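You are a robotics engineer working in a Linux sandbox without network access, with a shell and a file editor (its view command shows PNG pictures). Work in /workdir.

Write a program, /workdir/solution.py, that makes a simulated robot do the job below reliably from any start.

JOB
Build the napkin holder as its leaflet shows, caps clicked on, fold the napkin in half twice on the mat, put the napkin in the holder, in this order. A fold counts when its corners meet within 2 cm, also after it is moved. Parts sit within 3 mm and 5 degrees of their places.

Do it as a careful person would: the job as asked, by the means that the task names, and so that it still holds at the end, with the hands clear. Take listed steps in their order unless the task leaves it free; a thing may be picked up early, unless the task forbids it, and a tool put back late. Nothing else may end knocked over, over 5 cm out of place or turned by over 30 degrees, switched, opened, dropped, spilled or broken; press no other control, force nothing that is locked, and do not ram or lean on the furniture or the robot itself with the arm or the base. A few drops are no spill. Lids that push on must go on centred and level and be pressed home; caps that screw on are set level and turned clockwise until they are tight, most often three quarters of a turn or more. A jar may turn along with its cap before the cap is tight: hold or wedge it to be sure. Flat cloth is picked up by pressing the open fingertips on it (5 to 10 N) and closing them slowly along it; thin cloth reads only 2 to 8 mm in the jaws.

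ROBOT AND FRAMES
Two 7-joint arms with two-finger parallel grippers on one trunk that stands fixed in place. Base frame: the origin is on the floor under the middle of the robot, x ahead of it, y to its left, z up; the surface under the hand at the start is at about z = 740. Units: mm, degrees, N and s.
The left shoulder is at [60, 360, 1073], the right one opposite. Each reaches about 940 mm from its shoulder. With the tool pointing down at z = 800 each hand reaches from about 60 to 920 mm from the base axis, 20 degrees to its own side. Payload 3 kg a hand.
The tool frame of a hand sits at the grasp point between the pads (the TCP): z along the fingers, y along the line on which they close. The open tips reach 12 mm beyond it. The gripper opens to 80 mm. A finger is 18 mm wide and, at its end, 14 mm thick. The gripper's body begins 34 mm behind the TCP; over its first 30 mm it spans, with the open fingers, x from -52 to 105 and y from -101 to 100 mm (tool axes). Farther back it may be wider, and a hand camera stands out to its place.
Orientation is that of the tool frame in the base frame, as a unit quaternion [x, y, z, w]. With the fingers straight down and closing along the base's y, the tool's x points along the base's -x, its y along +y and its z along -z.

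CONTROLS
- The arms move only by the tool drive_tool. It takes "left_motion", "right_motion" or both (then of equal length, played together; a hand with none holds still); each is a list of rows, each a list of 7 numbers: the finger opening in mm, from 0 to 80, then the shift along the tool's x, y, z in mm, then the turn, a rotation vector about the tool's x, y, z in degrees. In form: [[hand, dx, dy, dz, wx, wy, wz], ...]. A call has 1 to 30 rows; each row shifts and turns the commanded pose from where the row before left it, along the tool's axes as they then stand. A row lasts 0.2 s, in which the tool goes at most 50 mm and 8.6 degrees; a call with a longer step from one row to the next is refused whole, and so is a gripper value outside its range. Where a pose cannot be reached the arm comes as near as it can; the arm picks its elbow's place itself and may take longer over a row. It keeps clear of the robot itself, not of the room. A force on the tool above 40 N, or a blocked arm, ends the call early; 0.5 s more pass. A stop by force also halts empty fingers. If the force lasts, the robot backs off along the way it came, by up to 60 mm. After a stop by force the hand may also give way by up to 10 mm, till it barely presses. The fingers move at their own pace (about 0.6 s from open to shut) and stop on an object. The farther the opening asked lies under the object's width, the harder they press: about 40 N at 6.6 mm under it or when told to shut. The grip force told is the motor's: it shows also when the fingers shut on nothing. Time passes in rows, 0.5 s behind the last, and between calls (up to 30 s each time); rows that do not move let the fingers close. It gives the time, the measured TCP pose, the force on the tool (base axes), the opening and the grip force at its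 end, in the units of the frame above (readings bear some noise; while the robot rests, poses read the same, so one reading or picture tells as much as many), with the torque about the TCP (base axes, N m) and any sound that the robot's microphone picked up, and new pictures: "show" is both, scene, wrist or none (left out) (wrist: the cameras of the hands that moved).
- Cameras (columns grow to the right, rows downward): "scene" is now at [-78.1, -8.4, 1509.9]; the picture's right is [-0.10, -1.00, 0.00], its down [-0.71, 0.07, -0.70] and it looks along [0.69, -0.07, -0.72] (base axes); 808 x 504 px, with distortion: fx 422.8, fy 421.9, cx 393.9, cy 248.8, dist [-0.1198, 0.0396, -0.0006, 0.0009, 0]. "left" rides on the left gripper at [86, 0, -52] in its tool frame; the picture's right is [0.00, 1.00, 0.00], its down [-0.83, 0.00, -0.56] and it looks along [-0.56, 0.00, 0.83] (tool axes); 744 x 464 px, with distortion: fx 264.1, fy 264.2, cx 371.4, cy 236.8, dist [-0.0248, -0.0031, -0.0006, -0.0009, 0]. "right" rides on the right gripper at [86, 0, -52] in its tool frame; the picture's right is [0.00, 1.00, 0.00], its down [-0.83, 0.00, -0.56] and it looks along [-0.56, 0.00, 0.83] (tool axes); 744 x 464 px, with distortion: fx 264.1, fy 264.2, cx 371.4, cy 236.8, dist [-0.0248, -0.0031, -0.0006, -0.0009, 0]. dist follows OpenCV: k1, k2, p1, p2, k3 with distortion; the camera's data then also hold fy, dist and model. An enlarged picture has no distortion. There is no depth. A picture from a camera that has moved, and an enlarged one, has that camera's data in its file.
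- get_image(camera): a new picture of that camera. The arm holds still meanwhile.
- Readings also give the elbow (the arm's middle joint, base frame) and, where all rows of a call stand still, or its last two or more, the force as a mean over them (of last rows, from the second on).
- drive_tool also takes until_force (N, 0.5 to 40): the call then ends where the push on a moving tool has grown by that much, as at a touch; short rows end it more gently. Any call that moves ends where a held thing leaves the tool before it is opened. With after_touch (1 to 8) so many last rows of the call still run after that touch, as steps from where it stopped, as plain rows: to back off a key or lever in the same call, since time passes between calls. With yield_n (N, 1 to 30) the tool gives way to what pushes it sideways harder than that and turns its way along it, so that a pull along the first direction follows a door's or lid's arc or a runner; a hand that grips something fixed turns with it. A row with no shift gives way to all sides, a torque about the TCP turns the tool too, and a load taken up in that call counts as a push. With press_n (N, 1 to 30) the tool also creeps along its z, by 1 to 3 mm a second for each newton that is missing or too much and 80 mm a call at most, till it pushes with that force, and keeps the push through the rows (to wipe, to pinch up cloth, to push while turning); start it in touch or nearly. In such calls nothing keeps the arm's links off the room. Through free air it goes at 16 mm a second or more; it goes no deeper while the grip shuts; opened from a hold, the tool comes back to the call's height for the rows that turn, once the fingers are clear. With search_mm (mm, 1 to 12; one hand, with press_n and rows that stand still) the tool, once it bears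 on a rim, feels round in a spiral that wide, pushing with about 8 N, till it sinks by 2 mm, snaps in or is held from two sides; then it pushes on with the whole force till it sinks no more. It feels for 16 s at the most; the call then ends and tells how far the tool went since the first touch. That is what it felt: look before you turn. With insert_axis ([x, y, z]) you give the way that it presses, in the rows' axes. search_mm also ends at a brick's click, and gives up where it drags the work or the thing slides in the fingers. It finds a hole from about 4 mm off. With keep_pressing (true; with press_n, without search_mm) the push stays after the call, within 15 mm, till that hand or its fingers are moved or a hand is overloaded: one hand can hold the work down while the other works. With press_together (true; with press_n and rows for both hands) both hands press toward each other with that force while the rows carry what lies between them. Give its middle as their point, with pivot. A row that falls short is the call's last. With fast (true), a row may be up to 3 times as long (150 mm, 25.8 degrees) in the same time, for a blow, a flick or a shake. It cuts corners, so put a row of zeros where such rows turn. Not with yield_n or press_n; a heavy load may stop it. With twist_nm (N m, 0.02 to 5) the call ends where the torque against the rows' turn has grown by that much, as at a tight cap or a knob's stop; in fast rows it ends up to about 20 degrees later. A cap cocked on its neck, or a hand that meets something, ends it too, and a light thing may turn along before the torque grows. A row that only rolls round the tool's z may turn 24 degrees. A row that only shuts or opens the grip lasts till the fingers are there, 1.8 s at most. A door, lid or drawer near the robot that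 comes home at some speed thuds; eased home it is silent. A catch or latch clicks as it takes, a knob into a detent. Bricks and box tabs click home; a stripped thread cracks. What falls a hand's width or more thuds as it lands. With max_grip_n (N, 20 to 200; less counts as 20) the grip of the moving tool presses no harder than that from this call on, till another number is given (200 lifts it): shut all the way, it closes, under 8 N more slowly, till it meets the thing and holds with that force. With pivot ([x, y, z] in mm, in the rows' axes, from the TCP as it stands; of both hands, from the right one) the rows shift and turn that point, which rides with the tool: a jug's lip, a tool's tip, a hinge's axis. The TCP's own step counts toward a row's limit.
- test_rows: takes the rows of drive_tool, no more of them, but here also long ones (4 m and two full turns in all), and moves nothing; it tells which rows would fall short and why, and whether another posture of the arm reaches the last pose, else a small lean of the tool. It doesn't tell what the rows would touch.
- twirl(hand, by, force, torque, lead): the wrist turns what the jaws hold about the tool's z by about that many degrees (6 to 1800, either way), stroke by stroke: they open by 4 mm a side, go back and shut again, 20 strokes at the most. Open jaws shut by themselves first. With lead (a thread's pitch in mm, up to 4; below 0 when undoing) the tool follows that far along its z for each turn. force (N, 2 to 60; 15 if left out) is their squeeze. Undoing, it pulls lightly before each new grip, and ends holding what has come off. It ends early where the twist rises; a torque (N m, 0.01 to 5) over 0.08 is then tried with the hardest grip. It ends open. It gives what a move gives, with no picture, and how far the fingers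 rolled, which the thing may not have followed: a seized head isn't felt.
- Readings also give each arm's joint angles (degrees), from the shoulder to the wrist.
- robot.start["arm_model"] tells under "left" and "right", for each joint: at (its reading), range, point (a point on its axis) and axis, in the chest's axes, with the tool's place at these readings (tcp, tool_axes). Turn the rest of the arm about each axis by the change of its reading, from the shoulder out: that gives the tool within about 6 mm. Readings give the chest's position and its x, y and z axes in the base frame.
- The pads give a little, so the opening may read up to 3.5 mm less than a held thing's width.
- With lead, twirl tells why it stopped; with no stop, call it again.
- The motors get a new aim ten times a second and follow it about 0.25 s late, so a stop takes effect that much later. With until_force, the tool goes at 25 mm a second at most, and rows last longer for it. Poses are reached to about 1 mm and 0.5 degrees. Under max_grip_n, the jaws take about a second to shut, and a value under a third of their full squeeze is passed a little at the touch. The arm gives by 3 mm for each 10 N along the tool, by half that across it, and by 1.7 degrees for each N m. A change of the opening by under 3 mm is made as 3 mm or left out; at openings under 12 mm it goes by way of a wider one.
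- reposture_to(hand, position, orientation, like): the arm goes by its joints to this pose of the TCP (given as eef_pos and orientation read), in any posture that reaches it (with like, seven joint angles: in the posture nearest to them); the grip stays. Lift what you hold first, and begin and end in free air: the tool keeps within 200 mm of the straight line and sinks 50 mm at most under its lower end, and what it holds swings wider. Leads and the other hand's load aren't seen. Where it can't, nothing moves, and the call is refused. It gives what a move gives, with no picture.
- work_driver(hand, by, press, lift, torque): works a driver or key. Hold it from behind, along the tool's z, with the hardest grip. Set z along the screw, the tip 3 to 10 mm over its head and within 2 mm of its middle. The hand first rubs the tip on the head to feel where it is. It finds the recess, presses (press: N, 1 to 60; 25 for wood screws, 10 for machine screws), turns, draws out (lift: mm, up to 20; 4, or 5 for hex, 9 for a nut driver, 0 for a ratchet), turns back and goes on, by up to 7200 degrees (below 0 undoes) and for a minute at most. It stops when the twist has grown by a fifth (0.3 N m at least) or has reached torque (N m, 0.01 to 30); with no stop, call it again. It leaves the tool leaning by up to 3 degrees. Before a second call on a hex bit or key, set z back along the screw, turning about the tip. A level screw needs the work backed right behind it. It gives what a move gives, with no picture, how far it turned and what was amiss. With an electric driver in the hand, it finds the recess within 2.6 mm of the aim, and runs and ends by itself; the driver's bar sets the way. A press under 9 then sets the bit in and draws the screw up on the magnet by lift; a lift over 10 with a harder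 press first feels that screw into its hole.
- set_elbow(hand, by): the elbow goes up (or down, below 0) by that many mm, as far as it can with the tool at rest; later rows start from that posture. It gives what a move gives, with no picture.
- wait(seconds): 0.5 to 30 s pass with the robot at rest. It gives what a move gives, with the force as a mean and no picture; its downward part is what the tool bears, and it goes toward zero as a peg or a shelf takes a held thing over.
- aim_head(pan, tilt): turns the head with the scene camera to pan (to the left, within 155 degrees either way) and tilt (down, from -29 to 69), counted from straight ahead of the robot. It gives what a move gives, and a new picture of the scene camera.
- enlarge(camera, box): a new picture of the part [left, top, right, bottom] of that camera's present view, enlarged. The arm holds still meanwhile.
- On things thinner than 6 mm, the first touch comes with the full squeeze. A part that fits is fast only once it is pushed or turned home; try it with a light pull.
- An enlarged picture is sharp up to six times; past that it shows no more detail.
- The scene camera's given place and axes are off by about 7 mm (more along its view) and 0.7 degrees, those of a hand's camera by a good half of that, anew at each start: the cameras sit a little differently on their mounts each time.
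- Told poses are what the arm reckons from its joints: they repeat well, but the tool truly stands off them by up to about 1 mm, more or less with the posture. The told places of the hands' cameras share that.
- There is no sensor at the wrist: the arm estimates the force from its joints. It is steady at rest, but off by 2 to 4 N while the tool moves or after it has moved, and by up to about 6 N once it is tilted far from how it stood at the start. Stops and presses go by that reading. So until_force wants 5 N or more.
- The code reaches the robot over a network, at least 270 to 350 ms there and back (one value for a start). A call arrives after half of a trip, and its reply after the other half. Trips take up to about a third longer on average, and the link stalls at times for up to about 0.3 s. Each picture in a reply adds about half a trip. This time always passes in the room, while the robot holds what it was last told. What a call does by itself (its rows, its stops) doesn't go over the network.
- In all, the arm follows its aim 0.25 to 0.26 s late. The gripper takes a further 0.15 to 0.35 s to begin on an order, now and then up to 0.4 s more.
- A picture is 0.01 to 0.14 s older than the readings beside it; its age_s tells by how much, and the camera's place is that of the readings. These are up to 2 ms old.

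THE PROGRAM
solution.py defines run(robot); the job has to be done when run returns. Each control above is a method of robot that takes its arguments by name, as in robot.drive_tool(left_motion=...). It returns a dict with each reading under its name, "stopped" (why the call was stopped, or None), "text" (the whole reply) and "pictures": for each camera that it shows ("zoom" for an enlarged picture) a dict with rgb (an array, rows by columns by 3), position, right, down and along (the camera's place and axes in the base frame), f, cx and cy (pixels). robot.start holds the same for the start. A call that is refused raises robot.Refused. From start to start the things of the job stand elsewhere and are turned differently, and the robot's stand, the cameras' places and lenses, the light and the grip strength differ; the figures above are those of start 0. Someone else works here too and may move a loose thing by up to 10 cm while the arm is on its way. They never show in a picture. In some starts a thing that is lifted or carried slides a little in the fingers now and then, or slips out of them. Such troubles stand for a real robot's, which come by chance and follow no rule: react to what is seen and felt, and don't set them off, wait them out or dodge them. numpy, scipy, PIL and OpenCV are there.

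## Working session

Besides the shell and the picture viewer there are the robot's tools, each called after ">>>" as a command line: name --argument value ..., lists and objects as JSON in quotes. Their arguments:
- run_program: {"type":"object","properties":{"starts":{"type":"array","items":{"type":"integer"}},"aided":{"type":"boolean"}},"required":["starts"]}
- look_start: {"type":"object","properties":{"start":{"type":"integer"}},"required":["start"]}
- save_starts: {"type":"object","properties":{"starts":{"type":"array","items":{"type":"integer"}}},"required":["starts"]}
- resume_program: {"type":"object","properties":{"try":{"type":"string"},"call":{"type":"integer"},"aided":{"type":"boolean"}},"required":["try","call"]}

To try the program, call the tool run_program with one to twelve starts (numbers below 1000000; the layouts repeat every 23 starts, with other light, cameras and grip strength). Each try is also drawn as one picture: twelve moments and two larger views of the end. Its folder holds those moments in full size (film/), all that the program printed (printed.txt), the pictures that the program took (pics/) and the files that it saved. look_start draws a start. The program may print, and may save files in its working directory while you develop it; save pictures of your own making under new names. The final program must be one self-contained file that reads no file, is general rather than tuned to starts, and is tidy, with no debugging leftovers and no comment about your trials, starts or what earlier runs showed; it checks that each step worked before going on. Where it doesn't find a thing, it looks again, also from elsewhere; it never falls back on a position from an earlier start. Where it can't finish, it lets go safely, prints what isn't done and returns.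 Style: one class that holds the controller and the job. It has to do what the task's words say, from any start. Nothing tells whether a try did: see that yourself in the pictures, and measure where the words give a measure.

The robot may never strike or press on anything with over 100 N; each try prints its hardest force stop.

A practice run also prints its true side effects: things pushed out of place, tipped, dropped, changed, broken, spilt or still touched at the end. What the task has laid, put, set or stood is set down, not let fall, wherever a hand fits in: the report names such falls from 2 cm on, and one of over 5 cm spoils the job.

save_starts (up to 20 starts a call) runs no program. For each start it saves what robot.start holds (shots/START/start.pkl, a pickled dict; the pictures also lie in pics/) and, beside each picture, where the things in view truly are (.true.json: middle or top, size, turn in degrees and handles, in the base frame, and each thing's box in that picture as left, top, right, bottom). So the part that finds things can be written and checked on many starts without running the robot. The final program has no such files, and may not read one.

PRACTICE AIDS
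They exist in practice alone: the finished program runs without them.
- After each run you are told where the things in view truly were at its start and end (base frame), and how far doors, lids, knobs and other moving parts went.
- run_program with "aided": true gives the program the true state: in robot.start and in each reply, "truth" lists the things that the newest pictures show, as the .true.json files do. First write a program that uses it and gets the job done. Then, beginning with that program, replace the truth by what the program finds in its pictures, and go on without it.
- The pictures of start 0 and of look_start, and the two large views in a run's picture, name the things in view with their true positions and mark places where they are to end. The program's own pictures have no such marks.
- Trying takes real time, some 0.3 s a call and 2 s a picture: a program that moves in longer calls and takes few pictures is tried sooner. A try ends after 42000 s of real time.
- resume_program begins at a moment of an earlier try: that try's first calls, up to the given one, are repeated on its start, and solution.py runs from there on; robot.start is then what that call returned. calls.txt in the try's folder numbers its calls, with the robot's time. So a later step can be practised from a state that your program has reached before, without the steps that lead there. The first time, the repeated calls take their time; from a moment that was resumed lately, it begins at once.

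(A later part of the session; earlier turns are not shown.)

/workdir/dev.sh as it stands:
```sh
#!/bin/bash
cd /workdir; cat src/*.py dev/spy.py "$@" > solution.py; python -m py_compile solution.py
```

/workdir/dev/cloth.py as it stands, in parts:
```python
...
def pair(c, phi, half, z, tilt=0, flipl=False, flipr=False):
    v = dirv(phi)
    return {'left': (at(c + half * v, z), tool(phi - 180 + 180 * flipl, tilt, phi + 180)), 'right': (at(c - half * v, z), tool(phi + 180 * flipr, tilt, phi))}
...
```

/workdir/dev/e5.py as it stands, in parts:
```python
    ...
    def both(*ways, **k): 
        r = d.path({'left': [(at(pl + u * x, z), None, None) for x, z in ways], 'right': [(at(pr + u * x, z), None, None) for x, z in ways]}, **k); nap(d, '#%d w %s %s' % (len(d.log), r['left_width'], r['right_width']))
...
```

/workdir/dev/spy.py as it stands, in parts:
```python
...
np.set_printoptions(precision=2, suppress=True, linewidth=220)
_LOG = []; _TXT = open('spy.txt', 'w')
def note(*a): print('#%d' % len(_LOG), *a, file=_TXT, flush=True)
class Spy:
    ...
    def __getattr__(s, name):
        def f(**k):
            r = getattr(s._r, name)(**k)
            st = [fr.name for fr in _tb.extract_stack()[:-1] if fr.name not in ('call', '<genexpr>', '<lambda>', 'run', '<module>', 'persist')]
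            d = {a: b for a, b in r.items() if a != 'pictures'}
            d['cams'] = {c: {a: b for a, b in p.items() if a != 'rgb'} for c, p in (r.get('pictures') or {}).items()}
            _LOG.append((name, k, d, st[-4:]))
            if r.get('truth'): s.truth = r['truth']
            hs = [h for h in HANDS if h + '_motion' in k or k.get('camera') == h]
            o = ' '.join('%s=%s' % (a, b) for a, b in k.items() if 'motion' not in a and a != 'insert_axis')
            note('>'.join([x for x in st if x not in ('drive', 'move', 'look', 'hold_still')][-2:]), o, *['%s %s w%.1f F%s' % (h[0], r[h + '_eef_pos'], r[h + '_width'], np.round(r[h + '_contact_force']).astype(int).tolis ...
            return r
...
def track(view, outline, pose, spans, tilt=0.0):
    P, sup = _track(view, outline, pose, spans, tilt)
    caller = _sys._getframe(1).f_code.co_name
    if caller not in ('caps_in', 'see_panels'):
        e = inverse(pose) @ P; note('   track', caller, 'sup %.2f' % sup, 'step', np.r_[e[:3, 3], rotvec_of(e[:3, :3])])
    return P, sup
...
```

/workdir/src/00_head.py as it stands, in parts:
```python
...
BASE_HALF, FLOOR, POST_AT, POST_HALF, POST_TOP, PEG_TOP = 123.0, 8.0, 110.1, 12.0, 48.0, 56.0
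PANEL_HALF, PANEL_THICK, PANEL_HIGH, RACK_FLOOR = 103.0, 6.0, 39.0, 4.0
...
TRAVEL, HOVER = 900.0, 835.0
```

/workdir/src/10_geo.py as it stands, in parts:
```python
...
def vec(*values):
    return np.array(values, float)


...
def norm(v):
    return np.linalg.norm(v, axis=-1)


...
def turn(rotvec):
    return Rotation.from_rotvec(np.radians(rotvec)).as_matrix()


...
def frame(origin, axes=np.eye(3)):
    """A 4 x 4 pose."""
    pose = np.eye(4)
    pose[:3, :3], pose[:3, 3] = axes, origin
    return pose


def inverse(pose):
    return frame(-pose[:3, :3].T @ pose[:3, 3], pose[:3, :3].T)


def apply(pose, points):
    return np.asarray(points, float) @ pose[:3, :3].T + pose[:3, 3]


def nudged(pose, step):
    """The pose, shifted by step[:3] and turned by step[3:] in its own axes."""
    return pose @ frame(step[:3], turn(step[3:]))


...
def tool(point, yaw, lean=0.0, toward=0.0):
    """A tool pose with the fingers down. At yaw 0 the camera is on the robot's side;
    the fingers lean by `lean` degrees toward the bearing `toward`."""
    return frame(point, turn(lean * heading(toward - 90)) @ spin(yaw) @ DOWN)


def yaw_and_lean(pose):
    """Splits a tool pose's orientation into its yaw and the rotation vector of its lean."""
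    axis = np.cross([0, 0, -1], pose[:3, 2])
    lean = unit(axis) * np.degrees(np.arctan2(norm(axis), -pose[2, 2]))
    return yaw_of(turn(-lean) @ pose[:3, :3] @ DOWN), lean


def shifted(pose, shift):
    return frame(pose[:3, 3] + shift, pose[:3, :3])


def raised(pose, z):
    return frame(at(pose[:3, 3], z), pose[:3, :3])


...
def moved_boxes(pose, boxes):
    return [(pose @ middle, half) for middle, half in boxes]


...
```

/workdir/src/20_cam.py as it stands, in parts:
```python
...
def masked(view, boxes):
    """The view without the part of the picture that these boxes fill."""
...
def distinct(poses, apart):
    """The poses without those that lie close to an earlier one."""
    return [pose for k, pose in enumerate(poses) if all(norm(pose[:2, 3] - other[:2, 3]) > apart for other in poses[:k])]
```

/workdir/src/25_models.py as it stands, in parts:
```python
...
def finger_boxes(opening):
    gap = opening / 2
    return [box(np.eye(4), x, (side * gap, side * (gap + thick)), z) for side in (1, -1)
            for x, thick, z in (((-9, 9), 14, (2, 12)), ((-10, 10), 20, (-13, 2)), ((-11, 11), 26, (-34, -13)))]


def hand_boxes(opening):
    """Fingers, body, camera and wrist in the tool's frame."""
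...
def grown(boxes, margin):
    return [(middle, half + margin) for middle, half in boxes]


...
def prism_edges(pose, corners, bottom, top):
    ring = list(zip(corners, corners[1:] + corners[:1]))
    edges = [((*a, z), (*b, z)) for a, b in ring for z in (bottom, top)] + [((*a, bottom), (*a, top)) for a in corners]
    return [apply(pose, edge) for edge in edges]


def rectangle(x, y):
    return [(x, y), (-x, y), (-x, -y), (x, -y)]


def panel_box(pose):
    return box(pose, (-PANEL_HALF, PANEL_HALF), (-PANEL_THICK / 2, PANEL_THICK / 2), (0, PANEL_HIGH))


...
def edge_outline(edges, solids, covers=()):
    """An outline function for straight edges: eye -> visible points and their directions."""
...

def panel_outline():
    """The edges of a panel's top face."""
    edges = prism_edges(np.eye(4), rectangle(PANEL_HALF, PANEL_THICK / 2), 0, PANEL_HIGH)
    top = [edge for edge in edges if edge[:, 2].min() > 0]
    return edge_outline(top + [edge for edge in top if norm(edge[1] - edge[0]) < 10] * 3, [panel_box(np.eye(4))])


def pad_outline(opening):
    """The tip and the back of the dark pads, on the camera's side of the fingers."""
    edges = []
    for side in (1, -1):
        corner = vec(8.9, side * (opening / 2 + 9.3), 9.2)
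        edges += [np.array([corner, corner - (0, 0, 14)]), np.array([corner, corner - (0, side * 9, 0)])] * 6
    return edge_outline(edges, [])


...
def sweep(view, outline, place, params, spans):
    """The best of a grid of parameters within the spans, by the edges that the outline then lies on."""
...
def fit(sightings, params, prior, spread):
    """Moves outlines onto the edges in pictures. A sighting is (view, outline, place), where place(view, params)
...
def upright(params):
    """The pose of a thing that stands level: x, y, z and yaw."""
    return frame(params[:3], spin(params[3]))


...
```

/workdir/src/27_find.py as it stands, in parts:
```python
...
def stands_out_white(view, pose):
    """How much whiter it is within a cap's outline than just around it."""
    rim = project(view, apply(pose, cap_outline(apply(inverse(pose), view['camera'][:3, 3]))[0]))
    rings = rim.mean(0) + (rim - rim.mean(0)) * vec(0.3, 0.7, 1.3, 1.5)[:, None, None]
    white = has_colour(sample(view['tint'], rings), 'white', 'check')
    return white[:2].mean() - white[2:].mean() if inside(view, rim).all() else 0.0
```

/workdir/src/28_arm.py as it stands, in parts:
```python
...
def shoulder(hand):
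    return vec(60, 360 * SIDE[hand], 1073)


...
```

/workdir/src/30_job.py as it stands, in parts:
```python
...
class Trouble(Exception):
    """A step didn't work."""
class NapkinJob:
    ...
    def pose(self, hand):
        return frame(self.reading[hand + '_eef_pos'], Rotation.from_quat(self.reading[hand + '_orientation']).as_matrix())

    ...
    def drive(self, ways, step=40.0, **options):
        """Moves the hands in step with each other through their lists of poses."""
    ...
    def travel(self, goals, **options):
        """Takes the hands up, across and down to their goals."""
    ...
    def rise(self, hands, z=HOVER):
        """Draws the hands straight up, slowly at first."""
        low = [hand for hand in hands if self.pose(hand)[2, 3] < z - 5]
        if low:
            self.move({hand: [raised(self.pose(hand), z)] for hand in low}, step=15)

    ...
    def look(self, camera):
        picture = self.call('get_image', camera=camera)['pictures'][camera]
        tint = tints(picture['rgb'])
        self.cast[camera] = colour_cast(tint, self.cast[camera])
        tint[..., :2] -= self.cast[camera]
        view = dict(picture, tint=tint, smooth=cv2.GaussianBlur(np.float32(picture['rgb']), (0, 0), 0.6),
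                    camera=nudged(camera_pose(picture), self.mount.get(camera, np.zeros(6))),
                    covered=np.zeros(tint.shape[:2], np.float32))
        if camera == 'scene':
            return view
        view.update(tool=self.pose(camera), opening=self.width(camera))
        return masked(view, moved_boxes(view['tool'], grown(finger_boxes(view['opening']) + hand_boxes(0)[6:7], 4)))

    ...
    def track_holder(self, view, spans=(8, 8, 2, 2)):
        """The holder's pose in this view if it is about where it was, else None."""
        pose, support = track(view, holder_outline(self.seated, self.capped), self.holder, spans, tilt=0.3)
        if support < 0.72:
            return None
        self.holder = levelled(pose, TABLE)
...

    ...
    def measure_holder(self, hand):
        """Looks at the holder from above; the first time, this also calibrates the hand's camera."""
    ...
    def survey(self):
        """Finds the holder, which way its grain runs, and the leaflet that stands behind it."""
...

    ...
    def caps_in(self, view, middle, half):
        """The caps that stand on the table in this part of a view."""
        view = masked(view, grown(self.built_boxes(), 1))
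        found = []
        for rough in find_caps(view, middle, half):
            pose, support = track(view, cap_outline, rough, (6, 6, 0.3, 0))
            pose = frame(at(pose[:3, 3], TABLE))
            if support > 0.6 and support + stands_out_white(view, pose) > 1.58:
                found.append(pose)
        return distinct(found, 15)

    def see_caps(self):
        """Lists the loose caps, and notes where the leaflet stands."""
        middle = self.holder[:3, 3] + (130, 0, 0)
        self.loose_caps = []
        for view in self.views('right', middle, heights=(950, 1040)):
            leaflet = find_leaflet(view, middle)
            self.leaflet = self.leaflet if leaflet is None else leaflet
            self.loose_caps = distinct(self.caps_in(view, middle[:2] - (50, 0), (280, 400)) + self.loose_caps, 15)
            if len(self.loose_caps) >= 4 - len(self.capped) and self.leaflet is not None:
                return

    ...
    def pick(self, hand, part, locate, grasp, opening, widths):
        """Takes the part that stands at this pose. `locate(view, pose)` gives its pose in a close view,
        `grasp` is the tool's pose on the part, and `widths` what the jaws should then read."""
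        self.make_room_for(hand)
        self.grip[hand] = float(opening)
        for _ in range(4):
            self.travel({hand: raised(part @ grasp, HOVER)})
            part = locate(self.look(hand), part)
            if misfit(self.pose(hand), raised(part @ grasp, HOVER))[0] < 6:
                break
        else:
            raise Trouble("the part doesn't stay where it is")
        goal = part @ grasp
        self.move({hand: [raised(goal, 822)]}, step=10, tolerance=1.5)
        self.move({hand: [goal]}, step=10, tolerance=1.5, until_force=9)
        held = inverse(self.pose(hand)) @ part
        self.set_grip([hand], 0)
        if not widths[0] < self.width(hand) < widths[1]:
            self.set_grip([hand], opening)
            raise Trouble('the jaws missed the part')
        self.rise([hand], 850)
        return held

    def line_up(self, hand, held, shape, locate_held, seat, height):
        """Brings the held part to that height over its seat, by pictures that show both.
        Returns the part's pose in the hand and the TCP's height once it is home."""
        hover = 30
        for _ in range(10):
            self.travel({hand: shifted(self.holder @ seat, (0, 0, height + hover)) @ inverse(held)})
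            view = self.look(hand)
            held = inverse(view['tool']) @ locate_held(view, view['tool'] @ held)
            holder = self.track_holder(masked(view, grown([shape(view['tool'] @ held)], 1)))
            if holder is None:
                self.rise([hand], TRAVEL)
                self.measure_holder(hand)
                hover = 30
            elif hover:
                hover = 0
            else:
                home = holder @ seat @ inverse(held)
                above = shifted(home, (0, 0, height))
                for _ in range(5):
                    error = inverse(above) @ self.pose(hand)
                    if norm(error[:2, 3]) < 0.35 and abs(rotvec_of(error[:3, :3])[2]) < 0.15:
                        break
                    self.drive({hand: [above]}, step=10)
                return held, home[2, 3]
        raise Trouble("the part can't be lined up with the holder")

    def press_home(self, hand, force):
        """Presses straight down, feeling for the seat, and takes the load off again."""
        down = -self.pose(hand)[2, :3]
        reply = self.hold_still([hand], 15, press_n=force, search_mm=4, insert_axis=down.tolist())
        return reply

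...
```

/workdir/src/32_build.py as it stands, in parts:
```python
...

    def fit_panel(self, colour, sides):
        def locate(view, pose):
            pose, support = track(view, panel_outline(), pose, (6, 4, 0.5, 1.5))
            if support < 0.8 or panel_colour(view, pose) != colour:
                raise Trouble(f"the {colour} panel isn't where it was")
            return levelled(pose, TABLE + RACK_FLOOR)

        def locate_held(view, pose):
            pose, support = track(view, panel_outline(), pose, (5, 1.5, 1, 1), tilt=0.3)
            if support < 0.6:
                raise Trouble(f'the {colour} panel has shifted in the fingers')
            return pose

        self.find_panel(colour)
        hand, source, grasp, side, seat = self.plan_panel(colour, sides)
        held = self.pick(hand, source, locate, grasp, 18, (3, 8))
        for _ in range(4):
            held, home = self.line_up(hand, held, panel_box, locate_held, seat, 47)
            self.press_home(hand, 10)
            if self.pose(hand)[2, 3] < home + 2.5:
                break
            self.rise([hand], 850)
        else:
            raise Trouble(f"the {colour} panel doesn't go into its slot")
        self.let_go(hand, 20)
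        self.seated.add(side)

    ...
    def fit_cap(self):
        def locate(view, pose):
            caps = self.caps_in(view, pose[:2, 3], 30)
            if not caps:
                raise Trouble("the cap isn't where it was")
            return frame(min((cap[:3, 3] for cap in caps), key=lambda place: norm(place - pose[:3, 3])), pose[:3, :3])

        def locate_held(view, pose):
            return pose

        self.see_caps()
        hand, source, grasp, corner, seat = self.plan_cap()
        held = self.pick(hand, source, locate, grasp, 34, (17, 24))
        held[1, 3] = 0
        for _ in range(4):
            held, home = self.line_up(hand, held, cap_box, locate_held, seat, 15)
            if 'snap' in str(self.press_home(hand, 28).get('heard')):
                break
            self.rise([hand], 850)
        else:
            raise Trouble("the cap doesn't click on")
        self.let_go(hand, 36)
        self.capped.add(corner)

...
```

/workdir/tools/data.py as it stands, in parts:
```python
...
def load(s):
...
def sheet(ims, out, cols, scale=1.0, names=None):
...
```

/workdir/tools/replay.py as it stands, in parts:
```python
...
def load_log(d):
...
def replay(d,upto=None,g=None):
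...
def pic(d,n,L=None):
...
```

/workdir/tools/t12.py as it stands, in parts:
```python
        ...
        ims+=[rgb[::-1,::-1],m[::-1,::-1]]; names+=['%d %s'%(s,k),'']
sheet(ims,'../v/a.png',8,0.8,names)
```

View /workdir/v/a.png

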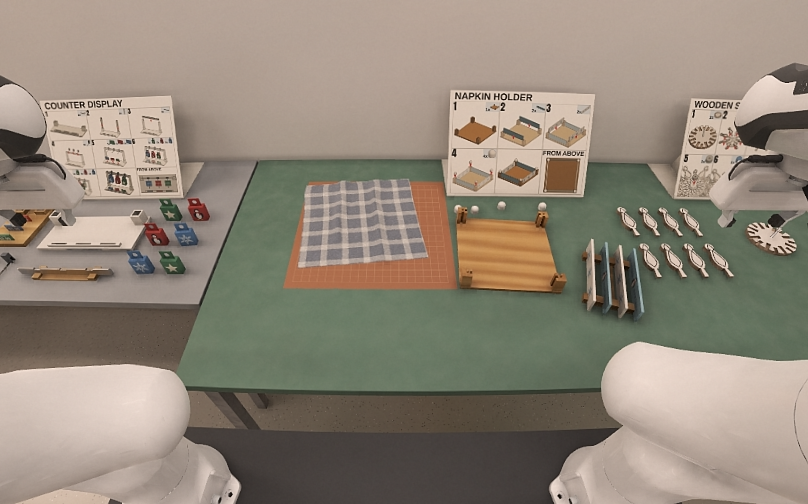

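```bash
cd /workdir && python - <<'EOF'
p='/workdir/src/30_job.py'; s=open(p).read()
s=s.replace("""            if support > 0.6 and support + stands_out_white(view, pose) > 1.58:
                found.append(pose)
        return distinct(found, 15)""","""            found.append((support + stands_out_white(view, pose), pose))
        return distinct([pose for score, pose in sorted(found, key=lambda pair: -pair[0]) if score > 1.62], 15)""")
s=s.replace("""            self.loose_caps = distinct(self.caps_in(view, middle[:2] - (50, 0), (280, 400)) + self.loose_caps, 15)
            if len(self.loose_caps) >= 4 - len(self.capped) and self.leaflet is not None:""","""            self.loose_caps = distinct(self.loose_caps + self.caps_in(view, middle[:2] - (50, 0), (280, 400)), 15)[:wanted]
            if len(self.loose_caps) == wanted and self.leaflet is not None:""")
s=s.replace("""        middle = self.holder[:3, 3] + (130, 0, 0)
        self.loose_caps = []""","""        middle, wanted = self.holder[:3, 3] + (130, 0, 0), 4 - len(self.capped)
        self.loose_caps = []""")
open(p,'w').write(s)
EOF
./dev.sh
```

```text
(no output)
```

>>> run_program --starts '[58]' --aided true

```text
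start 58: the program ran to its end; ended at 320 s after 128 calls; force stops 0; side effects: none; picture: runs/019_start58/film.png
truly, at the start (base frame, mm): holder middle [615.0, -285.0, 768.0], turned 86.0 degrees; snowflake panel middle [530.0, -481.0, 764.0], turned -18.0 degrees; lettered panel middle [519.0, -516.0, 764.0], turned -18.0 degrees; snowflake panel middle [509.0, -550.0, 764.0], turned -18.0 degrees; lettered panel middle [498.0, -584.0, 764.0], turned -18.0 degrees; snow cap middle [782.0, -181.0, 750.0], turned -86.0 degrees; snow cap middle [780.0, -228.0, 750.0], turned -61.0 degrees; snow cap middle [799.0, -310.0, 750.0], turned -96.0 degrees; snow cap middle [798.0, -431.0, 750.0], turned 54.0 degrees; napkin middle [750.0, 99.0, 741.0], its own corners [[564.0, 245.0, 741.0], [601.0, -86.0, 741.0], [935.0, -42.0, 741.0], [899.0, 275.0, 741.0]], 98% lying open; mat top [710.0, 60.0, 740.0], turned 90.0 degrees; holder top [615.0, -285.0, 748.0], turned -94.0 degrees; panel rest middle [514.0, -533.0, 748.0], turned -108.0 degrees; long snowflake arm middle [585.0, -672.0, 746.0], turned -3.0 degrees; long snowflake arm middle [585.0, -738.0, 746.0], turned 1.0 degrees; long snowflake arm middle [735.0, -672.0, 746.0], turned 3.0 degrees
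truly, at the end (base frame, mm): holder middle [617.0, -247.0, 768.0], turned 84.0 degrees; snowflake panel middle [530.0, -480.0, 764.0], turned -18.0 degrees; lettered panel middle [547.0, -513.0, 759.0], turned -17.0 degrees; snowflake panel middle [508.0, -552.0, 764.0], turned -18.0 degrees; lettered panel middle [526.0, -221.0, 776.0], turned 89.0 degrees; snow cap middle [782.0, -181.0, 750.0], turned -86.0 degrees; snow cap middle [780.0, -228.0, 750.0], turned -61.0 degrees; snow cap middle [799.0, -310.0, 750.0], turned -96.0 degrees; snow cap middle [798.0, -431.0, 750.0], turned 54.0 degrees; napkin middle [750.0, 99.0, 741.0], its own corners [[564.0, 245.0, 741.0], [601.0, -86.0, 741.0], [935.0, -42.0, 741.0], [899.0, 275.0, 741.0]], 98% lying open; mat top [710.0, 60.0, 740.0], turned 90.0 degrees; holder top [617.0, -247.0, 748.0], turned -96.0 degrees; star ornament pack middle [550.0, 560.0, 778.0], turned -90.0 degrees; panel rest middle [514.0, -533.0, 748.0], turned -108.0 degrees; long snowflake arm middle [585.0, -672.0, 746.0], turned -3.0 degrees; snowflake ornament pack middle [650.0, 560.0, 778.0], turned -84.0 degrees
the blue panel doesn't go into its slot
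the blue panel has shifted in the fingers
the blue panel doesn't go into its slot
Not finished: the blue panel doesn't go into its slot
calls 128 time 319
```

```bash
cd /workdir && sed -n '22,75p' runs/019_start58/spy.txt | cut -c1-260
```

```text
#19 fit_panel>pick  r [501.0, -509.6, 821.6] w17.5 F[0, 2, 0]
#20 fit_panel>pick until_force=9 r [502.0, -509.5, 776.3] w17.5 F[0, 0, 2]
#21 pick>set_grip  r [502.0, -509.5, 776.4] w5.9 F[0, 0, 2]
#22 pick>rise  r [501.4, -509.8, 850.1] w5.9 F[1, 1, -1]
#23 line_up>travel  r [504.6, -296.6, 858.8] w5.9 F[0, 1, 1]
#24 fit_panel>line_up camera=right
#24    track locate_held sup 1.00 step [-2.84  0.7  -0.01  0.02 -0.    0.41]
#24    track track_holder sup 0.98 step [ 0.38 -0.13 -0.31  0.    0.05  0.06]
#25 line_up>travel  r [504.7, -293.5, 826.5] w5.9 F[-1, 2, 1]
#26 fit_panel>line_up camera=right
#26    track locate_held sup 1.00 step [ 0.49 -0.46  0.08 -0.    0.04 -0.46]
#26    track track_holder sup 0.95 step [ 0.11 -0.04 -0.25 -0.07 -0.09 -0.03]
#27 fit_panel>line_up  r [504.8, -293.4, 826.6] w5.9 F[0, 2, 1]
#28 fit_panel>line_up  r [504.7, -293.3, 827.5] w5.9 F[0, 2, 0]
#29 fit_panel>line_up  r [504.4, -293.3, 827.3] w5.9 F[0, 2, 0]
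#30 fit_panel>line_up  r [504.9, -293.5, 826.9] w5.9 F[-1, 1, 0]
#31 fit_panel>press_home press_n=10 search_mm=4 r [505.6, -292.2, 796.4] w5.9 F[0, 2, 0] STOP stopped in row 15 (right hand): it sank and bears again, or is held from two sides; the commanded pose is now the measured one
#32 fit_panel>rise  r [505.4, -292.7, 849.7] w5.9 F[0, 1, -2]
#33 line_up>travel  r [505.2, -293.1, 857.7] w5.9 F[0, 0, -2]
#34 fit_panel>line_up camera=right
#34    track locate_held sup 1.00 step [-1.34  0.08 -0.12 -0.01 -0.06 -0.34]
#34    track track_holder sup 0.97 step [ 3.57 -0.57 -0.61 -0.01 -0.07 -0.18]
#35 line_up>travel  r [504.6, -288.1, 826.8] w5.9 F[0, 0, 0]
#36 fit_panel>line_up camera=right
#36    track locate_held sup 0.73 step [ 3.83 -0.17  0.01 -0.02  0.   -0.23]
#36    track track_holder sup 0.98 step [ 0.12 -0.27 -0.01  0.04  0.02  0.01]
#37 fit_panel>line_up  r [505.9, -291.8, 827.6] w5.9 F[0, 1, 0]
#38 fit_panel>line_up  r [505.8, -292.0, 827.6] w5.9 F[0, 1, 0]
#39 fit_panel>press_home press_n=10 search_mm=4 r [507.1, -290.9, 795.0] w5.9 F[-1, 6, 8]
#40 fit_panel>rise  r [506.2, -292.4, 847.3] w5.9 F[-1, 1, -2]
#41 line_up>travel  r [505.9, -291.8, 857.2] w5.9 F[0, 2, -2]
#42 fit_panel>line_up camera=right
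#42    track locate_held sup 0.77 step [-0.37  0.1  -0.   -0.02 -0.    0.16]
#42    track track_holder sup 0.98 step [ 2.89 -1.31 -0.37  0.02 -0.06  0.06]
#43 line_up>travel  r [506.9, -288.9, 827.8] w5.9 F[0, 0, 0]
#44 fit_panel>line_up camera=right
#44    track locate_held sup 0.73 step [ 0.15 -0.61  0.    0.01  0.   -0.34]
#44    track track_holder sup 0.93 step [ 0.17  0.09 -0.11  0.03 -0.1   0.04]
#45 fit_panel>press_home press_n=10 search_mm=4 r [505.7, -292.3, 794.2] w5.9 F[3, 0, 7]
#46 fit_panel>rise  r [504.5, -292.0, 847.6] w5.9 F[1, 1, -3]
#47 line_up>travel  r [506.7, -288.2, 856.6] w5.9 F[0, 1, -1]
#48 fit_panel>line_up camera=right
#48    track locate_held sup 0.85 step [-0.11  1.06  0.04 -0.01  0.02  0.95]
#48    track track_holder sup 0.99 step [ 2.42  1.8  -0.44 -0.02 -0.06  1.66]
#49 line_up>travel  r [506.0, -289.4, 827.3] w5.9 F[-1, 2, -1]
#50 fit_panel>line_up camera=right
#50    track locate_held sup 0.68 step [-3.52 -0.03  0.    0.02  0.   -0.12]
#50    track track_holder sup 0.98 step [-0.16  0.25 -0.24  0.01  0.    0.06]
#51 fit_panel>line_up  r [506.4, -286.7, 827.4] w5.9 F[-1, 0, -1]
#52 fit_panel>line_up  r [506.3, -286.6, 827.3] w5.9 F[-1, 0, -1]
#53 fit_panel>line_up  r [505.5, -285.5, 826.9] w5.9 F[0, 1, -1]
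#54 fit_panel>line_up  r [506.0, -286.4, 826.8] w5.9 F[-1, 1, -1]
#55 fit_panel>line_up  r [505.6, -286.5, 826.6] w5.9 F[0, 1, -1]
#56 fit_panel>press_home press_n=10 search_mm=4 r [508.7, -280.2, 794.4] w5.9 F[-2, -3, 6]
```

```bash
cd /workdir/tools; cat >> replay.py <<'EOF'
def truth(r,name): return [t for t in r.get('truth') or [] if t['name']==name and 'centre' in t]
def show(d,ns,cols=2,scale=1.0,crop=None):
    L=load_log(d); ims=[pic(d,n,L) for n in ns]
    if crop: ims=[i[crop[1]:crop[3],crop[0]:crop[2]] for i in ims]
    sheet(ims,'/workdir/v/a.png',cols,scale,list(ns))
EOF
python -c "
from replay import *
show(58,[26,34],2,1)
L=load_log(58)
for n in (22,24,26,30,31,32,34,39,42): print(n,L[n-1][2].get('right_eef_pos'),[(t['centre'],t['yaw'],t['tilt'],t['foot_top_z']) for t in truth(L[n-1][2],'lettered panel')+truth(L[n-1][2],'holder') if t['centre'][1]>-400])
print(L[30][2]['text'])
"
```

```text
22 [501.4, -509.8, 850.1] [([615.0, -285.0, 768.0], 86.0, 0, [740.0, 796.0])]
24 None [([506.0, -279.0, 846.0], 86.0, 0, [825.0, 866.0]), ([615.0, -285.0, 768.0], 86.0, 0, [740.0, 796.0])]
26 None [([506.0, -276.0, 814.0], 86.0, 0, [794.0, 834.0]), ([615.0, -285.0, 768.0], 86.0, 0, [740.0, 796.0])]
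30 [504.9, -293.5, 826.9] [([506.0, -276.0, 814.0], 86.0, 0, [794.0, 834.0]), ([615.0, -285.0, 768.0], 86.0, 0, [740.0, 796.0])]
31 [505.6, -292.2, 796.4] [([507.0, -272.0, 788.0], 86.0, 11, [748.0, 827.0]), ([616.0, -282.0, 768.0], 86.0, 0, [740.0, 796.0])]
32 [505.4, -292.7, 849.7] [([507.0, -272.0, 841.0], 86.0, 11, [801.0, 881.0]), ([616.0, -282.0, 768.0], 86.0, 0, [740.0, 796.0])]
34 None [([506.0, -274.0, 846.0], 86.0, 4, [819.0, 873.0]), ([616.0, -282.0, 768.0], 86.0, 0, [740.0, 796.0])]
39 [507.1, -290.9, 795.0] [([509.0, -270.0, 787.0], 86.0, 11, [748.0, 827.0]), ([618.0, -279.0, 768.0], 86.0, 0, [740.0, 796.0])]
42 None [([507.0, -271.0, 850.0], 87.0, 11, [810.0, 889.0]), ([618.0, -279.0, 768.0], 86.0, 0, [740.0, 796.0])]
time: 65.3
left_eef_pos: [378.5, 600.0, 1081.1]
left_orientation: [0.0, 1.0, 0.002, 0.003]
left_contact_force: [0.7, -0.8, -0.6]
left_mean force: [1.21, -0.94, -0.81]
left_moment: [0.11, 0.08, 0.02]
left_width: 80.1
left_finger_force: 0.1
left_joint angles: [-5.0, -30.8, -29.2, 143.9, -16.1, 64.2, -23.5]
left_elbow: [-43.1, 391.1, 1381.0]
right_eef_pos: [505.6, -292.2, 796.4]
right_orientation: [-0.682, 0.728, 0.048, 0.05]
right_contact_force: [0.2, 2.1, 0.3]
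right_mean force: [-0.43, 0.49, 3.75]
right_moment: [-0.25, 0.01, 0.04]
right_width: 5.9
right_finger_force: 33.4
right_joint angles: [-14.3, 19.0, 20.3, 146.5, 5.7, 14.5, -86.8]
right_elbow: [238.1, -375.9, 1346.0]
right joints allow a turn about the tool's z of: [240.0, -170.0]
the right tool went since the first touch: [0.3, 1.4, -23.5]
chest position: [0.0, -0.0, 1073.1]
chest axes: [[1.0, 0.0, 0.0], [0.0, 1.0, 0.0], [0.0, 0.0, 1.0]]
head pan, tilt: [0.0, 47.0]
stopped in row 15 (right hand): it sank and bears again, or is held from two sides; the commanded pose is now the measured one
```

View /workdir/v/a.png

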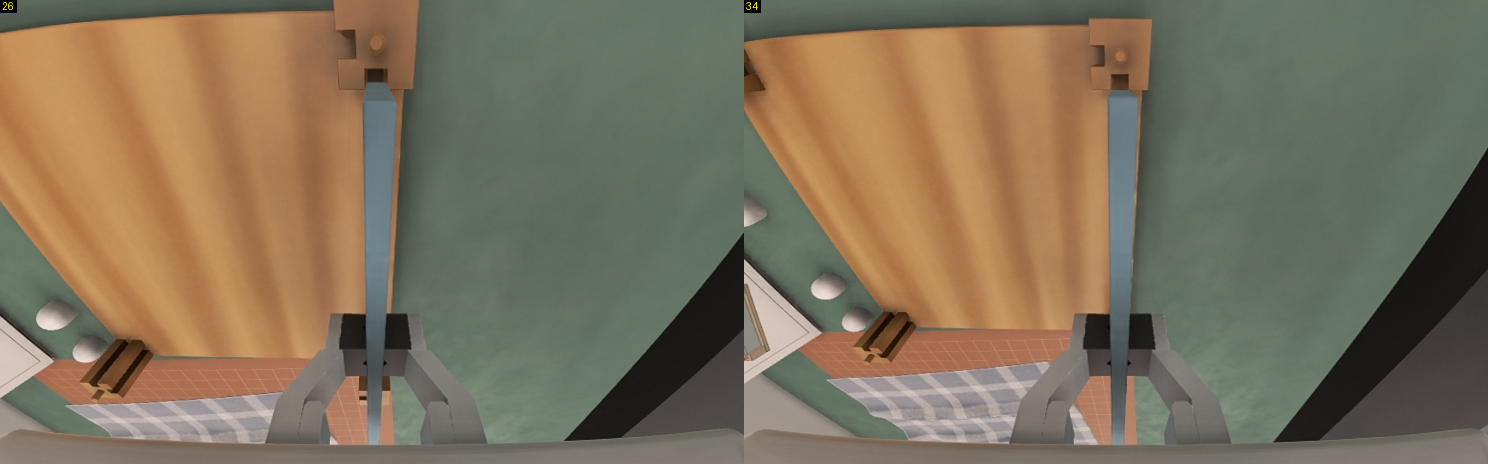

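```bash
cd /workdir && python - <<'EOF'
p='/workdir/src/25_models.py'; s=open(p).read()
old=s[s.index('def panel_outline'):s.index('def pad_outline')]
new='''def panel_outline(whole=False):
    """The edges of a panel's top face, or of all of it; the short ones count four times."""
    edges = prism_edges(np.eye(4), rectangle(PANEL_HALF, PANEL_THICK / 2), 0, PANEL_HIGH)
    edges = [edge for edge in edges if whole or edge[:, 2].min() > 0]
    return edge_outline(edges + [edge for edge in edges if norm(edge[1] - edge[0]) < 10] * 3, [panel_box(np.eye(4))])


'''
s=s.replace(old,new); open(p,'w').write(s)
p='/workdir/dev/spy.py'; s=open(p).read()
s=s.replace("            _LOG.append((name, k, d, st[-4:]))","            d['state'] = _pickle.dumps({a: b for a, b in vars(_JOB[0]).items() if a not in ('robot', 'reading')})\n            _LOG.append((name, k, d, st[-4:]))")
s=s.replace("_LOG = [];","_LOG = []; _JOB = [];").replace("    try:\n        (main","    _JOB.append(job)\n    try:\n        (main")
s+='''def restore(job, run, call):
    L = _pickle.load(open('/workdir/runs/%s/log.pkl' % run, 'rb')); vars(job).update(_pickle.loads(L[call - 1][2]['state']))
def things(job, name): return [t for t in job.robot.truth if t['name'] == name and 'centre' in t]
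'''
open(p,'w').write(s)
EOF
cd tools; cat >> replay.py <<'EOF'
def view_at(job,g,L,n):
    """The view of logged call n, with the job's present calibration."""
    class R:
        def get_image(s,camera): return {'pictures':{camera:dict(L[n-1][2]['cams'][camera],rgb=pic(None,n,L))}}
    for k in range(n): job.reading.update(L[k][2])
    keep=job.robot; job.robot=R(); v=g['NapkinJob'].look(job,L[n-1][1]['camera']); job.robot=keep; return v
def draw(g,v,outline,pose,scale=2,img=None,col=(255,0,0)):
    if img is None:
        img=v['rgb'].copy(); img[v['covered']>0.5]=img[v['covered']>0.5]*0.7+np.array([0,0,70]); img=cv2.resize(img,None,fx=scale,fy=scale,interpolation=cv2.INTER_CUBIC)
    pts,pix,_,_,_=g['edge_profiles'](v,outline,g['inverse'](v['camera'])@pose,2)
    for u in pix: cv2.circle(img,tuple(np.round(((u+0.5)*scale-0.5)*16).astype(int)),14,col,-1,cv2.LINE_AA,4)
    return img
np.set_printoptions(precision=2,suppress=True,linewidth=220)
EOF
cat > t13.py <<'EOF'
from replay import *
job,g=replay(58,22); globals().update({k:v for k,v in g.items() if k[0]!='_' and k not in ('draw',)}); L=load_log(58); print(job.mount)
held0=inverse(tool((-19,0,32),0)); O=panel_outline(True); ims=[]
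for n in (24,26,34,36,42,44,48,50):
    v=view_at(job,g,L,n)
    def place(view,p): return inverse(view['camera'])@view['tool']@nudged(np.eye(4),p[[0,1,2,4,3,5]])@held0
    def place4(view,p): return place(view,np.r_[p,0,0])
    p=sweep(v,O,place4,np.zeros(4),vec(5,1,4,8)); p=sweep(v,O,place4,p,vec(2,.5,1.5,3)); p=np.r_[p,0,0]
    p,sup=fit([(v,O,place)],p,p*(1,0,1,1,0,0),(3,0.5,3,3,0.3,0.3))
    P=v['camera']@place(v,p); t=[t for t in truth(L[n-1][2],'lettered panel') if t['centre'][2]>800][0]
    print(n,'p',p,'sup %.2f'%sup,'centre',apply(P,(0,0,19.5)),'tilt %.1f'%np.degrees(np.arcsin(P[2,0])),'true',t['centre'],t['tilt'],t['foot_top_z'],'tool lean',yaw_and_lean(v['tool'])[1])
    ims.append(draw(g,v,O,P)[:,640:860])
sheet(ims,'../v/a.png',8,0.8)
EOF
python t13.py
```

```text
{'left': array([-2.93, -3.83, -8.08, -0.11, -0.05,  0.15]), 'right': array([-1.51, -0.04, -7.49, -0.18, -0.04, -0.07])}
24 p [ 2.93 -0.12 -3.06 -3.7  -0.   -0.04] sup 0.73 centre [ 506.   -279.72  850.83] tilt 4.4 true [506.0, -279.0, 846.0] 0 [825.0, 866.0] tool lean [0.73 0.05 0.  ]
26 p [ 0.01  0.02  0.64  0.39  0.03 -0.02] sup 1.00 centre [ 506.13 -274.67  813.21] tilt -0.5 true [506.0, -276.0, 814.0] 0 [794.0, 834.0] tool lean [-0.1 -0.4 -0. ]
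34 p [ 1.09  0.4  -1.61 -5.13  0.01  0.09] sup 0.98 centre [ 506.17 -274.09  848.72] tilt 5.6 true [506.0, -274.0, 846.0] 4 [819.0, 873.0] tool lean [ 0.47 -0.5   0.  ]
36 p [-0.51 -0.06  0.5  -3.5  -0.07  0.09] sup 0.97 centre [ 506.1  -267.93  814.96] tilt 3.4 true [506.0, -269.0, 815.0] 4 [789.0, 841.0] tool lean [-0.09 -0.4  -0.  ]
42 p [-1.08  0.22  5.25 -6.35  0.    0.07] sup 0.98 centre [ 506.96 -270.48  841.63] tilt 6.4 true [507.0, -271.0, 850.0] 11 [810.0, 889.0] tool lean [-0.   -0.16 -0.  ]
44 p [-1.22  0.07  5.05 -6.34  0.    0.06] sup 1.00 centre [ 508.09 -267.32  812.61] tilt 6.8 true [508.0, -268.0, 820.0] 12 [780.0, 861.0] tool lean [ 0.48 -0.34  0.  ]
48 p [ 2.01  0.03  2.57  4.63 -0.1   0.11] sup 0.74 centre [ 507.68 -272.26  840.09] tilt -4.5 true [508.0, -267.0, 850.0] 12 [809.0, 892.0] tool lean [ 0.15 -0.49  0.  ]
50 p [-1.01 -0.04  5.62 -6.35 -0.    0.  ] sup 0.98 centre [ 507.   -268.1   811.42] tilt 6.5 true [507.0, -269.0, 821.0] 12 [780.0, 862.0] tool lean [ 0.16 -0.    0.  ]
```

View /workdir/v/a.png

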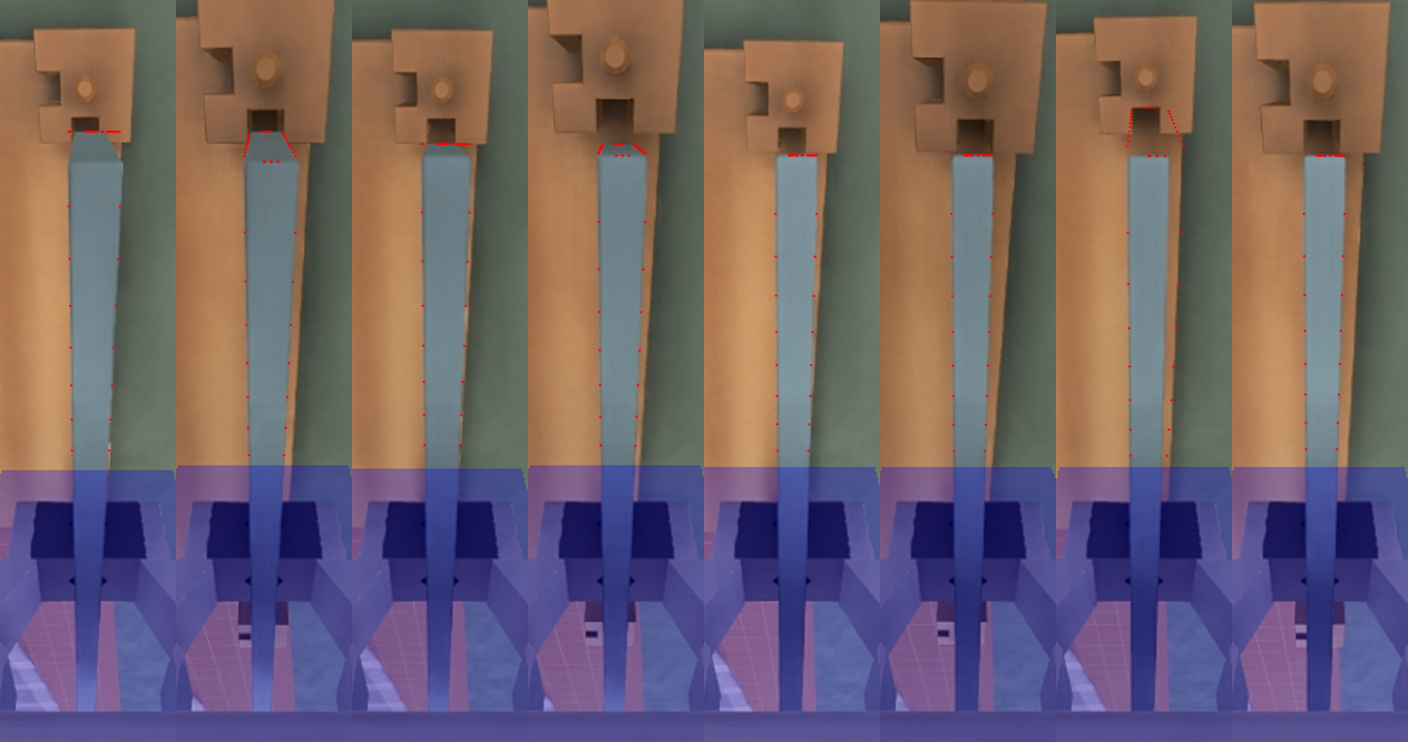

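```bash
cd /workdir && python - <<'EOF'
p='/workdir/src/30_job.py'; s=open(p).read()
old=s[s.index("    def line_up("):s.index("    def press_home(")]
new='''    def line_up(self, hand, held, shape, locate_held, above):
        """Brings the held part to the pose `above` on the holder, by pictures that show both.
        Returns the part's pose in the hand and the holder's pose as the last picture shows it."""
        hover = 30
        for _ in range(10):
            self.travel({hand: shifted(self.holder @ above, (0, 0, hover)) @ inverse(held)}, step=40 if hover else 12)
            view = self.look(hand)
            held = inverse(view['tool']) @ locate_held(view, view['tool'] @ held)
            holder = self.track_holder(masked(view, grown([shape(view['tool'] @ held)], 1)))
            if holder is None:
                self.rise([hand], TRAVEL)
                self.measure_holder(hand)
                hover = 30
            elif hover:
                hover = 0
            else:
                return held, holder
        raise Trouble("the part can't be lined up with the holder")

    def settle(self, hand, goal, tolerance):
        """Corrects the tool till it stands this close to the goal, sideways."""
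        for _ in range(6):
            if norm(self.pose(hand)[:2, 3] - goal[:2, 3]) < tolerance:
                break
            self.drive({hand: [goal]}, step=10)

'''
s=s.replace(old,new)
s=s.replace("""        return masked(view, moved_boxes(view['tool'], grown(finger_boxes(view['opening']) + hand_boxes(0)[6:7], 4)))""",
"""        view = masked(view, moved_boxes(view['tool'], grown(hand_boxes(0)[6:7], 4)))
        view['body'] = view['covered']
        return masked(view, moved_boxes(view['tool'], grown(finger_boxes(view['opening']), 4)))""")
open(p,'w').write(s)
p='/workdir/src/32_build.py'; s=open(p).read()
s=s.replace("""            pose, support = track(view, panel_outline(), pose, (5, 1.5, 1, 1), tilt=0.3)
            if support < 0.6:""","""            pose, support = track(dict(view, covered=view['body']), panel_outline(whole=True), pose, (1.2, 0.8, 1, 0.4), tilt=0.4)
            if support < 0.8:""")
old=s[s.index("        for _ in range(4):\n            held, home = self.line_up(hand, held, panel_box"):s.index("        else:\n            raise Trouble(f\"the {colour} panel doesn't go")]
new='''        self.dev = hand, held, seat, locate_held
        for _ in range(4):
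            held, seated = self.slot_in(hand, held, locate_held, seat)
            if seated:
                break
            self.rise([hand], 850)
'''
s=s.replace(old,new)
s=s.replace("    def fit_panel(",'''    def slot_in(self, hand, held, locate_held, seat, error=np.eye(4)):
        """Rolls the panel so that one bottom edge leads, slides that edge into both slots, rights the panel and
        lowers it. The loose holder gives way to the panel and so lines up with it."""
        inward = np.sign(apply(inverse(self.holder @ seat), shoulder(hand))[1])
        edge = frame((0, inward * PANEL_THICK / 2, 0))

        def entering(aside, depth, roll):
            lead = frame((0, inward * aside, POST_TOP - FLOOR - depth), turn((-inward * roll, 0, 0)))
            return seat @ error @ lead @ inverse(edge)

        held, holder = self.line_up(hand, held, panel_box, locate_held, entering(0.8, -9, 15))
        self.settle(hand, holder @ entering(0.8, -9, 15) @ inverse(held), 0.5)
        way = [(0.8, -2, 15), (0.8, 2, 15), (3, 3.2, 15), (5, 4, 15), (5, 5, 12), (4.5, 6.5, 9), (4.5, 8, 6), (4.5, 10, 3), (4.5, 13, 0)]
        if self.drive({hand: [holder @ entering(*stage) @ inverse(held) for stage in way]}, step=1.5, until_force=14)['stopped']:
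            return held, False
        home = (holder @ seat @ inverse(held))[2, 3]
        self.drive({hand: [raised(self.pose(hand), home - 1.5)]}, step=4, until_force=10)
        return held, self.pose(hand)[2, 3] < home + 1.5

    def fit_panel(''')
s=s.replace("""            held, home = self.line_up(hand, held, cap_box, locate_held, seat, 15)
""","""            above = shifted(seat, (0, 0, 15))
            held, holder = self.line_up(hand, held, cap_box, locate_held, above)
            self.settle(hand, holder @ above @ inverse(held), 0.5)
""")
open(p,'w').write(s)
p='/workdir/dev/spy.py'; s=open(p).read()
s=s.replace("('robot', 'reading')","('robot', 'reading', 'dev')"); open(p,'w').write(s)
EOF
cat > dev/m1.py <<'EOF'
def main(job):
    job.survey(); slot_in = job.slot_in
    errs = [(0,0,0),(0,1.2,0),(0,-1.2,0),(0,0,0.6),(0,0,-0.6),(0,2,0),(0,-2,0),(0.8,0,0),(-0.8,0,0),(0,0,1),(1.5,0,0),(-1.5,0,0)]
    def many(hand, held, locate_held, seat):
        for e in errs:
            held, ok = slot_in(hand, held, locate_held, seat, upright([e[0], e[1], 0, e[2]]))
            t = max(things(job, 'lettered panel'), key=lambda t: t['centre'][2]); H = things(job, 'holder')[0]
            print(len(_LOG), e, ok, 'z', job.pose(hand)[2, 3], 'F', job.reading[hand + '_contact_force'], t['foot_top_z'], H['centre'][:2], H['yaw'])
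            job.rise([hand], 850)
        raise KeyError
    job.slot_in = many
    try: job.fit_panel('blue', {1, 3})
    except (KeyError, Trouble) as e: print(e)
EOF
./dev.sh dev/m1.py
```

```text
(no output)
```

>>> run_program --starts '[58]' --aided true

```text
start 58: the program ran to its end; ended at 33 s after 12 calls; force stops 0; side effects: none; picture: runs/020_start58/film.png
truly, at the start (base frame, mm): holder middle [615.0, -285.0, 768.0], turned 86.0 degrees; snowflake panel middle [530.0, -481.0, 764.0], turned -18.0 degrees; lettered panel middle [519.0, -516.0, 764.0], turned -18.0 degrees; snowflake panel middle [509.0, -550.0, 764.0], turned -18.0 degrees; lettered panel middle [498.0, -584.0, 764.0], turned -18.0 degrees; snow cap middle [782.0, -181.0, 750.0], turned -86.0 degrees; snow cap middle [780.0, -228.0, 750.0], turned -61.0 degrees; snow cap middle [799.0, -310.0, 750.0], turned -96.0 degrees; snow cap middle [798.0, -431.0, 750.0], turned 54.0 degrees; napkin middle [750.0, 99.0, 741.0], its own corners [[564.0, 245.0, 741.0], [601.0, -86.0, 741.0], [935.0, -42.0, 741.0], [899.0, 275.0, 741.0]], 98% lying open; mat top [710.0, 60.0, 740.0], turned 90.0 degrees; holder top [615.0, -285.0, 748.0], turned -94.0 degrees; panel rest middle [514.0, -533.0, 748.0], turned -108.0 degrees; long snowflake arm middle [585.0, -672.0, 746.0], turned -3.0 degrees; long snowflake arm middle [585.0, -738.0, 746.0], turned 1.0 degrees; long snowflake arm middle [735.0, -672.0, 746.0], turned 3.0 degrees
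truly, at the end (base frame, mm): holder middle [615.0, -285.0, 768.0], turned 86.0 degrees; snowflake panel middle [530.0, -481.0, 764.0], turned -18.0 degrees; lettered panel middle [519.0, -516.0, 764.0], turned -18.0 degrees; snowflake panel middle [509.0, -550.0, 764.0], turned -18.0 degrees; lettered panel middle [498.0, -584.0, 764.0], turned -18.0 degrees; snow cap middle [782.0, -181.0, 750.0], turned -86.0 degrees; snow cap middle [780.0, -228.0, 750.0], turned -61.0 degrees; snow cap middle [799.0, -310.0, 750.0], turned -96.0 degrees; snow cap middle [798.0, -431.0, 750.0], turned 54.0 degrees; napkin middle [750.0, 99.0, 741.0], its own corners [[564.0, 245.0, 741.0], [601.0, -86.0, 741.0], [935.0, -42.0, 741.0], [899.0, 275.0, 741.0]], 98% lying open; mat top [710.0, 60.0, 740.0], turned 90.0 degrees; holder top [615.0, -285.0, 748.0], turned -94.0 degrees; star ornament pack middle [550.0, 560.0, 778.0], turned -90.0 degrees; panel rest middle [514.0, -533.0, 748.0], turned -108.0 degrees; long snowflake arm middle [585.0, -672.0, 746.0], turned -3.0 degrees; snowflake ornament pack middle [650.0, 560.0, 778.0], turned -84.0 degrees
ews
    self.park(*HANDS)
    ~~~~~~~~~^^^^^^^^
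  File "solution.py", line 737, in park
    self.travel(away)
    ~~~~~~~~~~~^^^^^^
  File "solution.py", line 717, in travel
    self.move(ways, **options)
    ~~~~~~~~~^^^^^^^^^^^^^^^^^
  File "solution.py", line 700, in move
    stopped = self.drive(ways, step, **options)['stopped']
              ~~~~~~~~~~^^^^^^^^^^^^^^^^^^^^^^^
  File "solution.py", line 692, in drive
    reply = self.call('drive_tool', **motions, **options)
  File "solution.py", line 670, in call
    reply = getattr(self.robot, control)(**arguments)
  File "solution.py", line 1123, in f
    d['state'] = _pickle.dumps({a: b for a, b in vars(_JOB[0]).items() if a not in ('robot', 'reading', 'dev')})
                 ~~~~~~~~~~~~~^^^^^^^^^^^^^^^^^^^^^^^^^^^^^^^^^^^^^^^^^^^^^^^^^^^^^^^^^^^^^^^^^^^^^^^^^^^^^^^^^^
AttributeError: Can't get local object 'main.<locals>.many'

calls 11 time 28
```

```bash
cd /workdir && sed -i "s/if a not in ('robot', 'reading', 'dev')}/if a not in ('robot', 'reading', 'dev') and not callable(b)}/" dev/spy.py && ./dev.sh dev/m1.py
```

```text
(no output)
```

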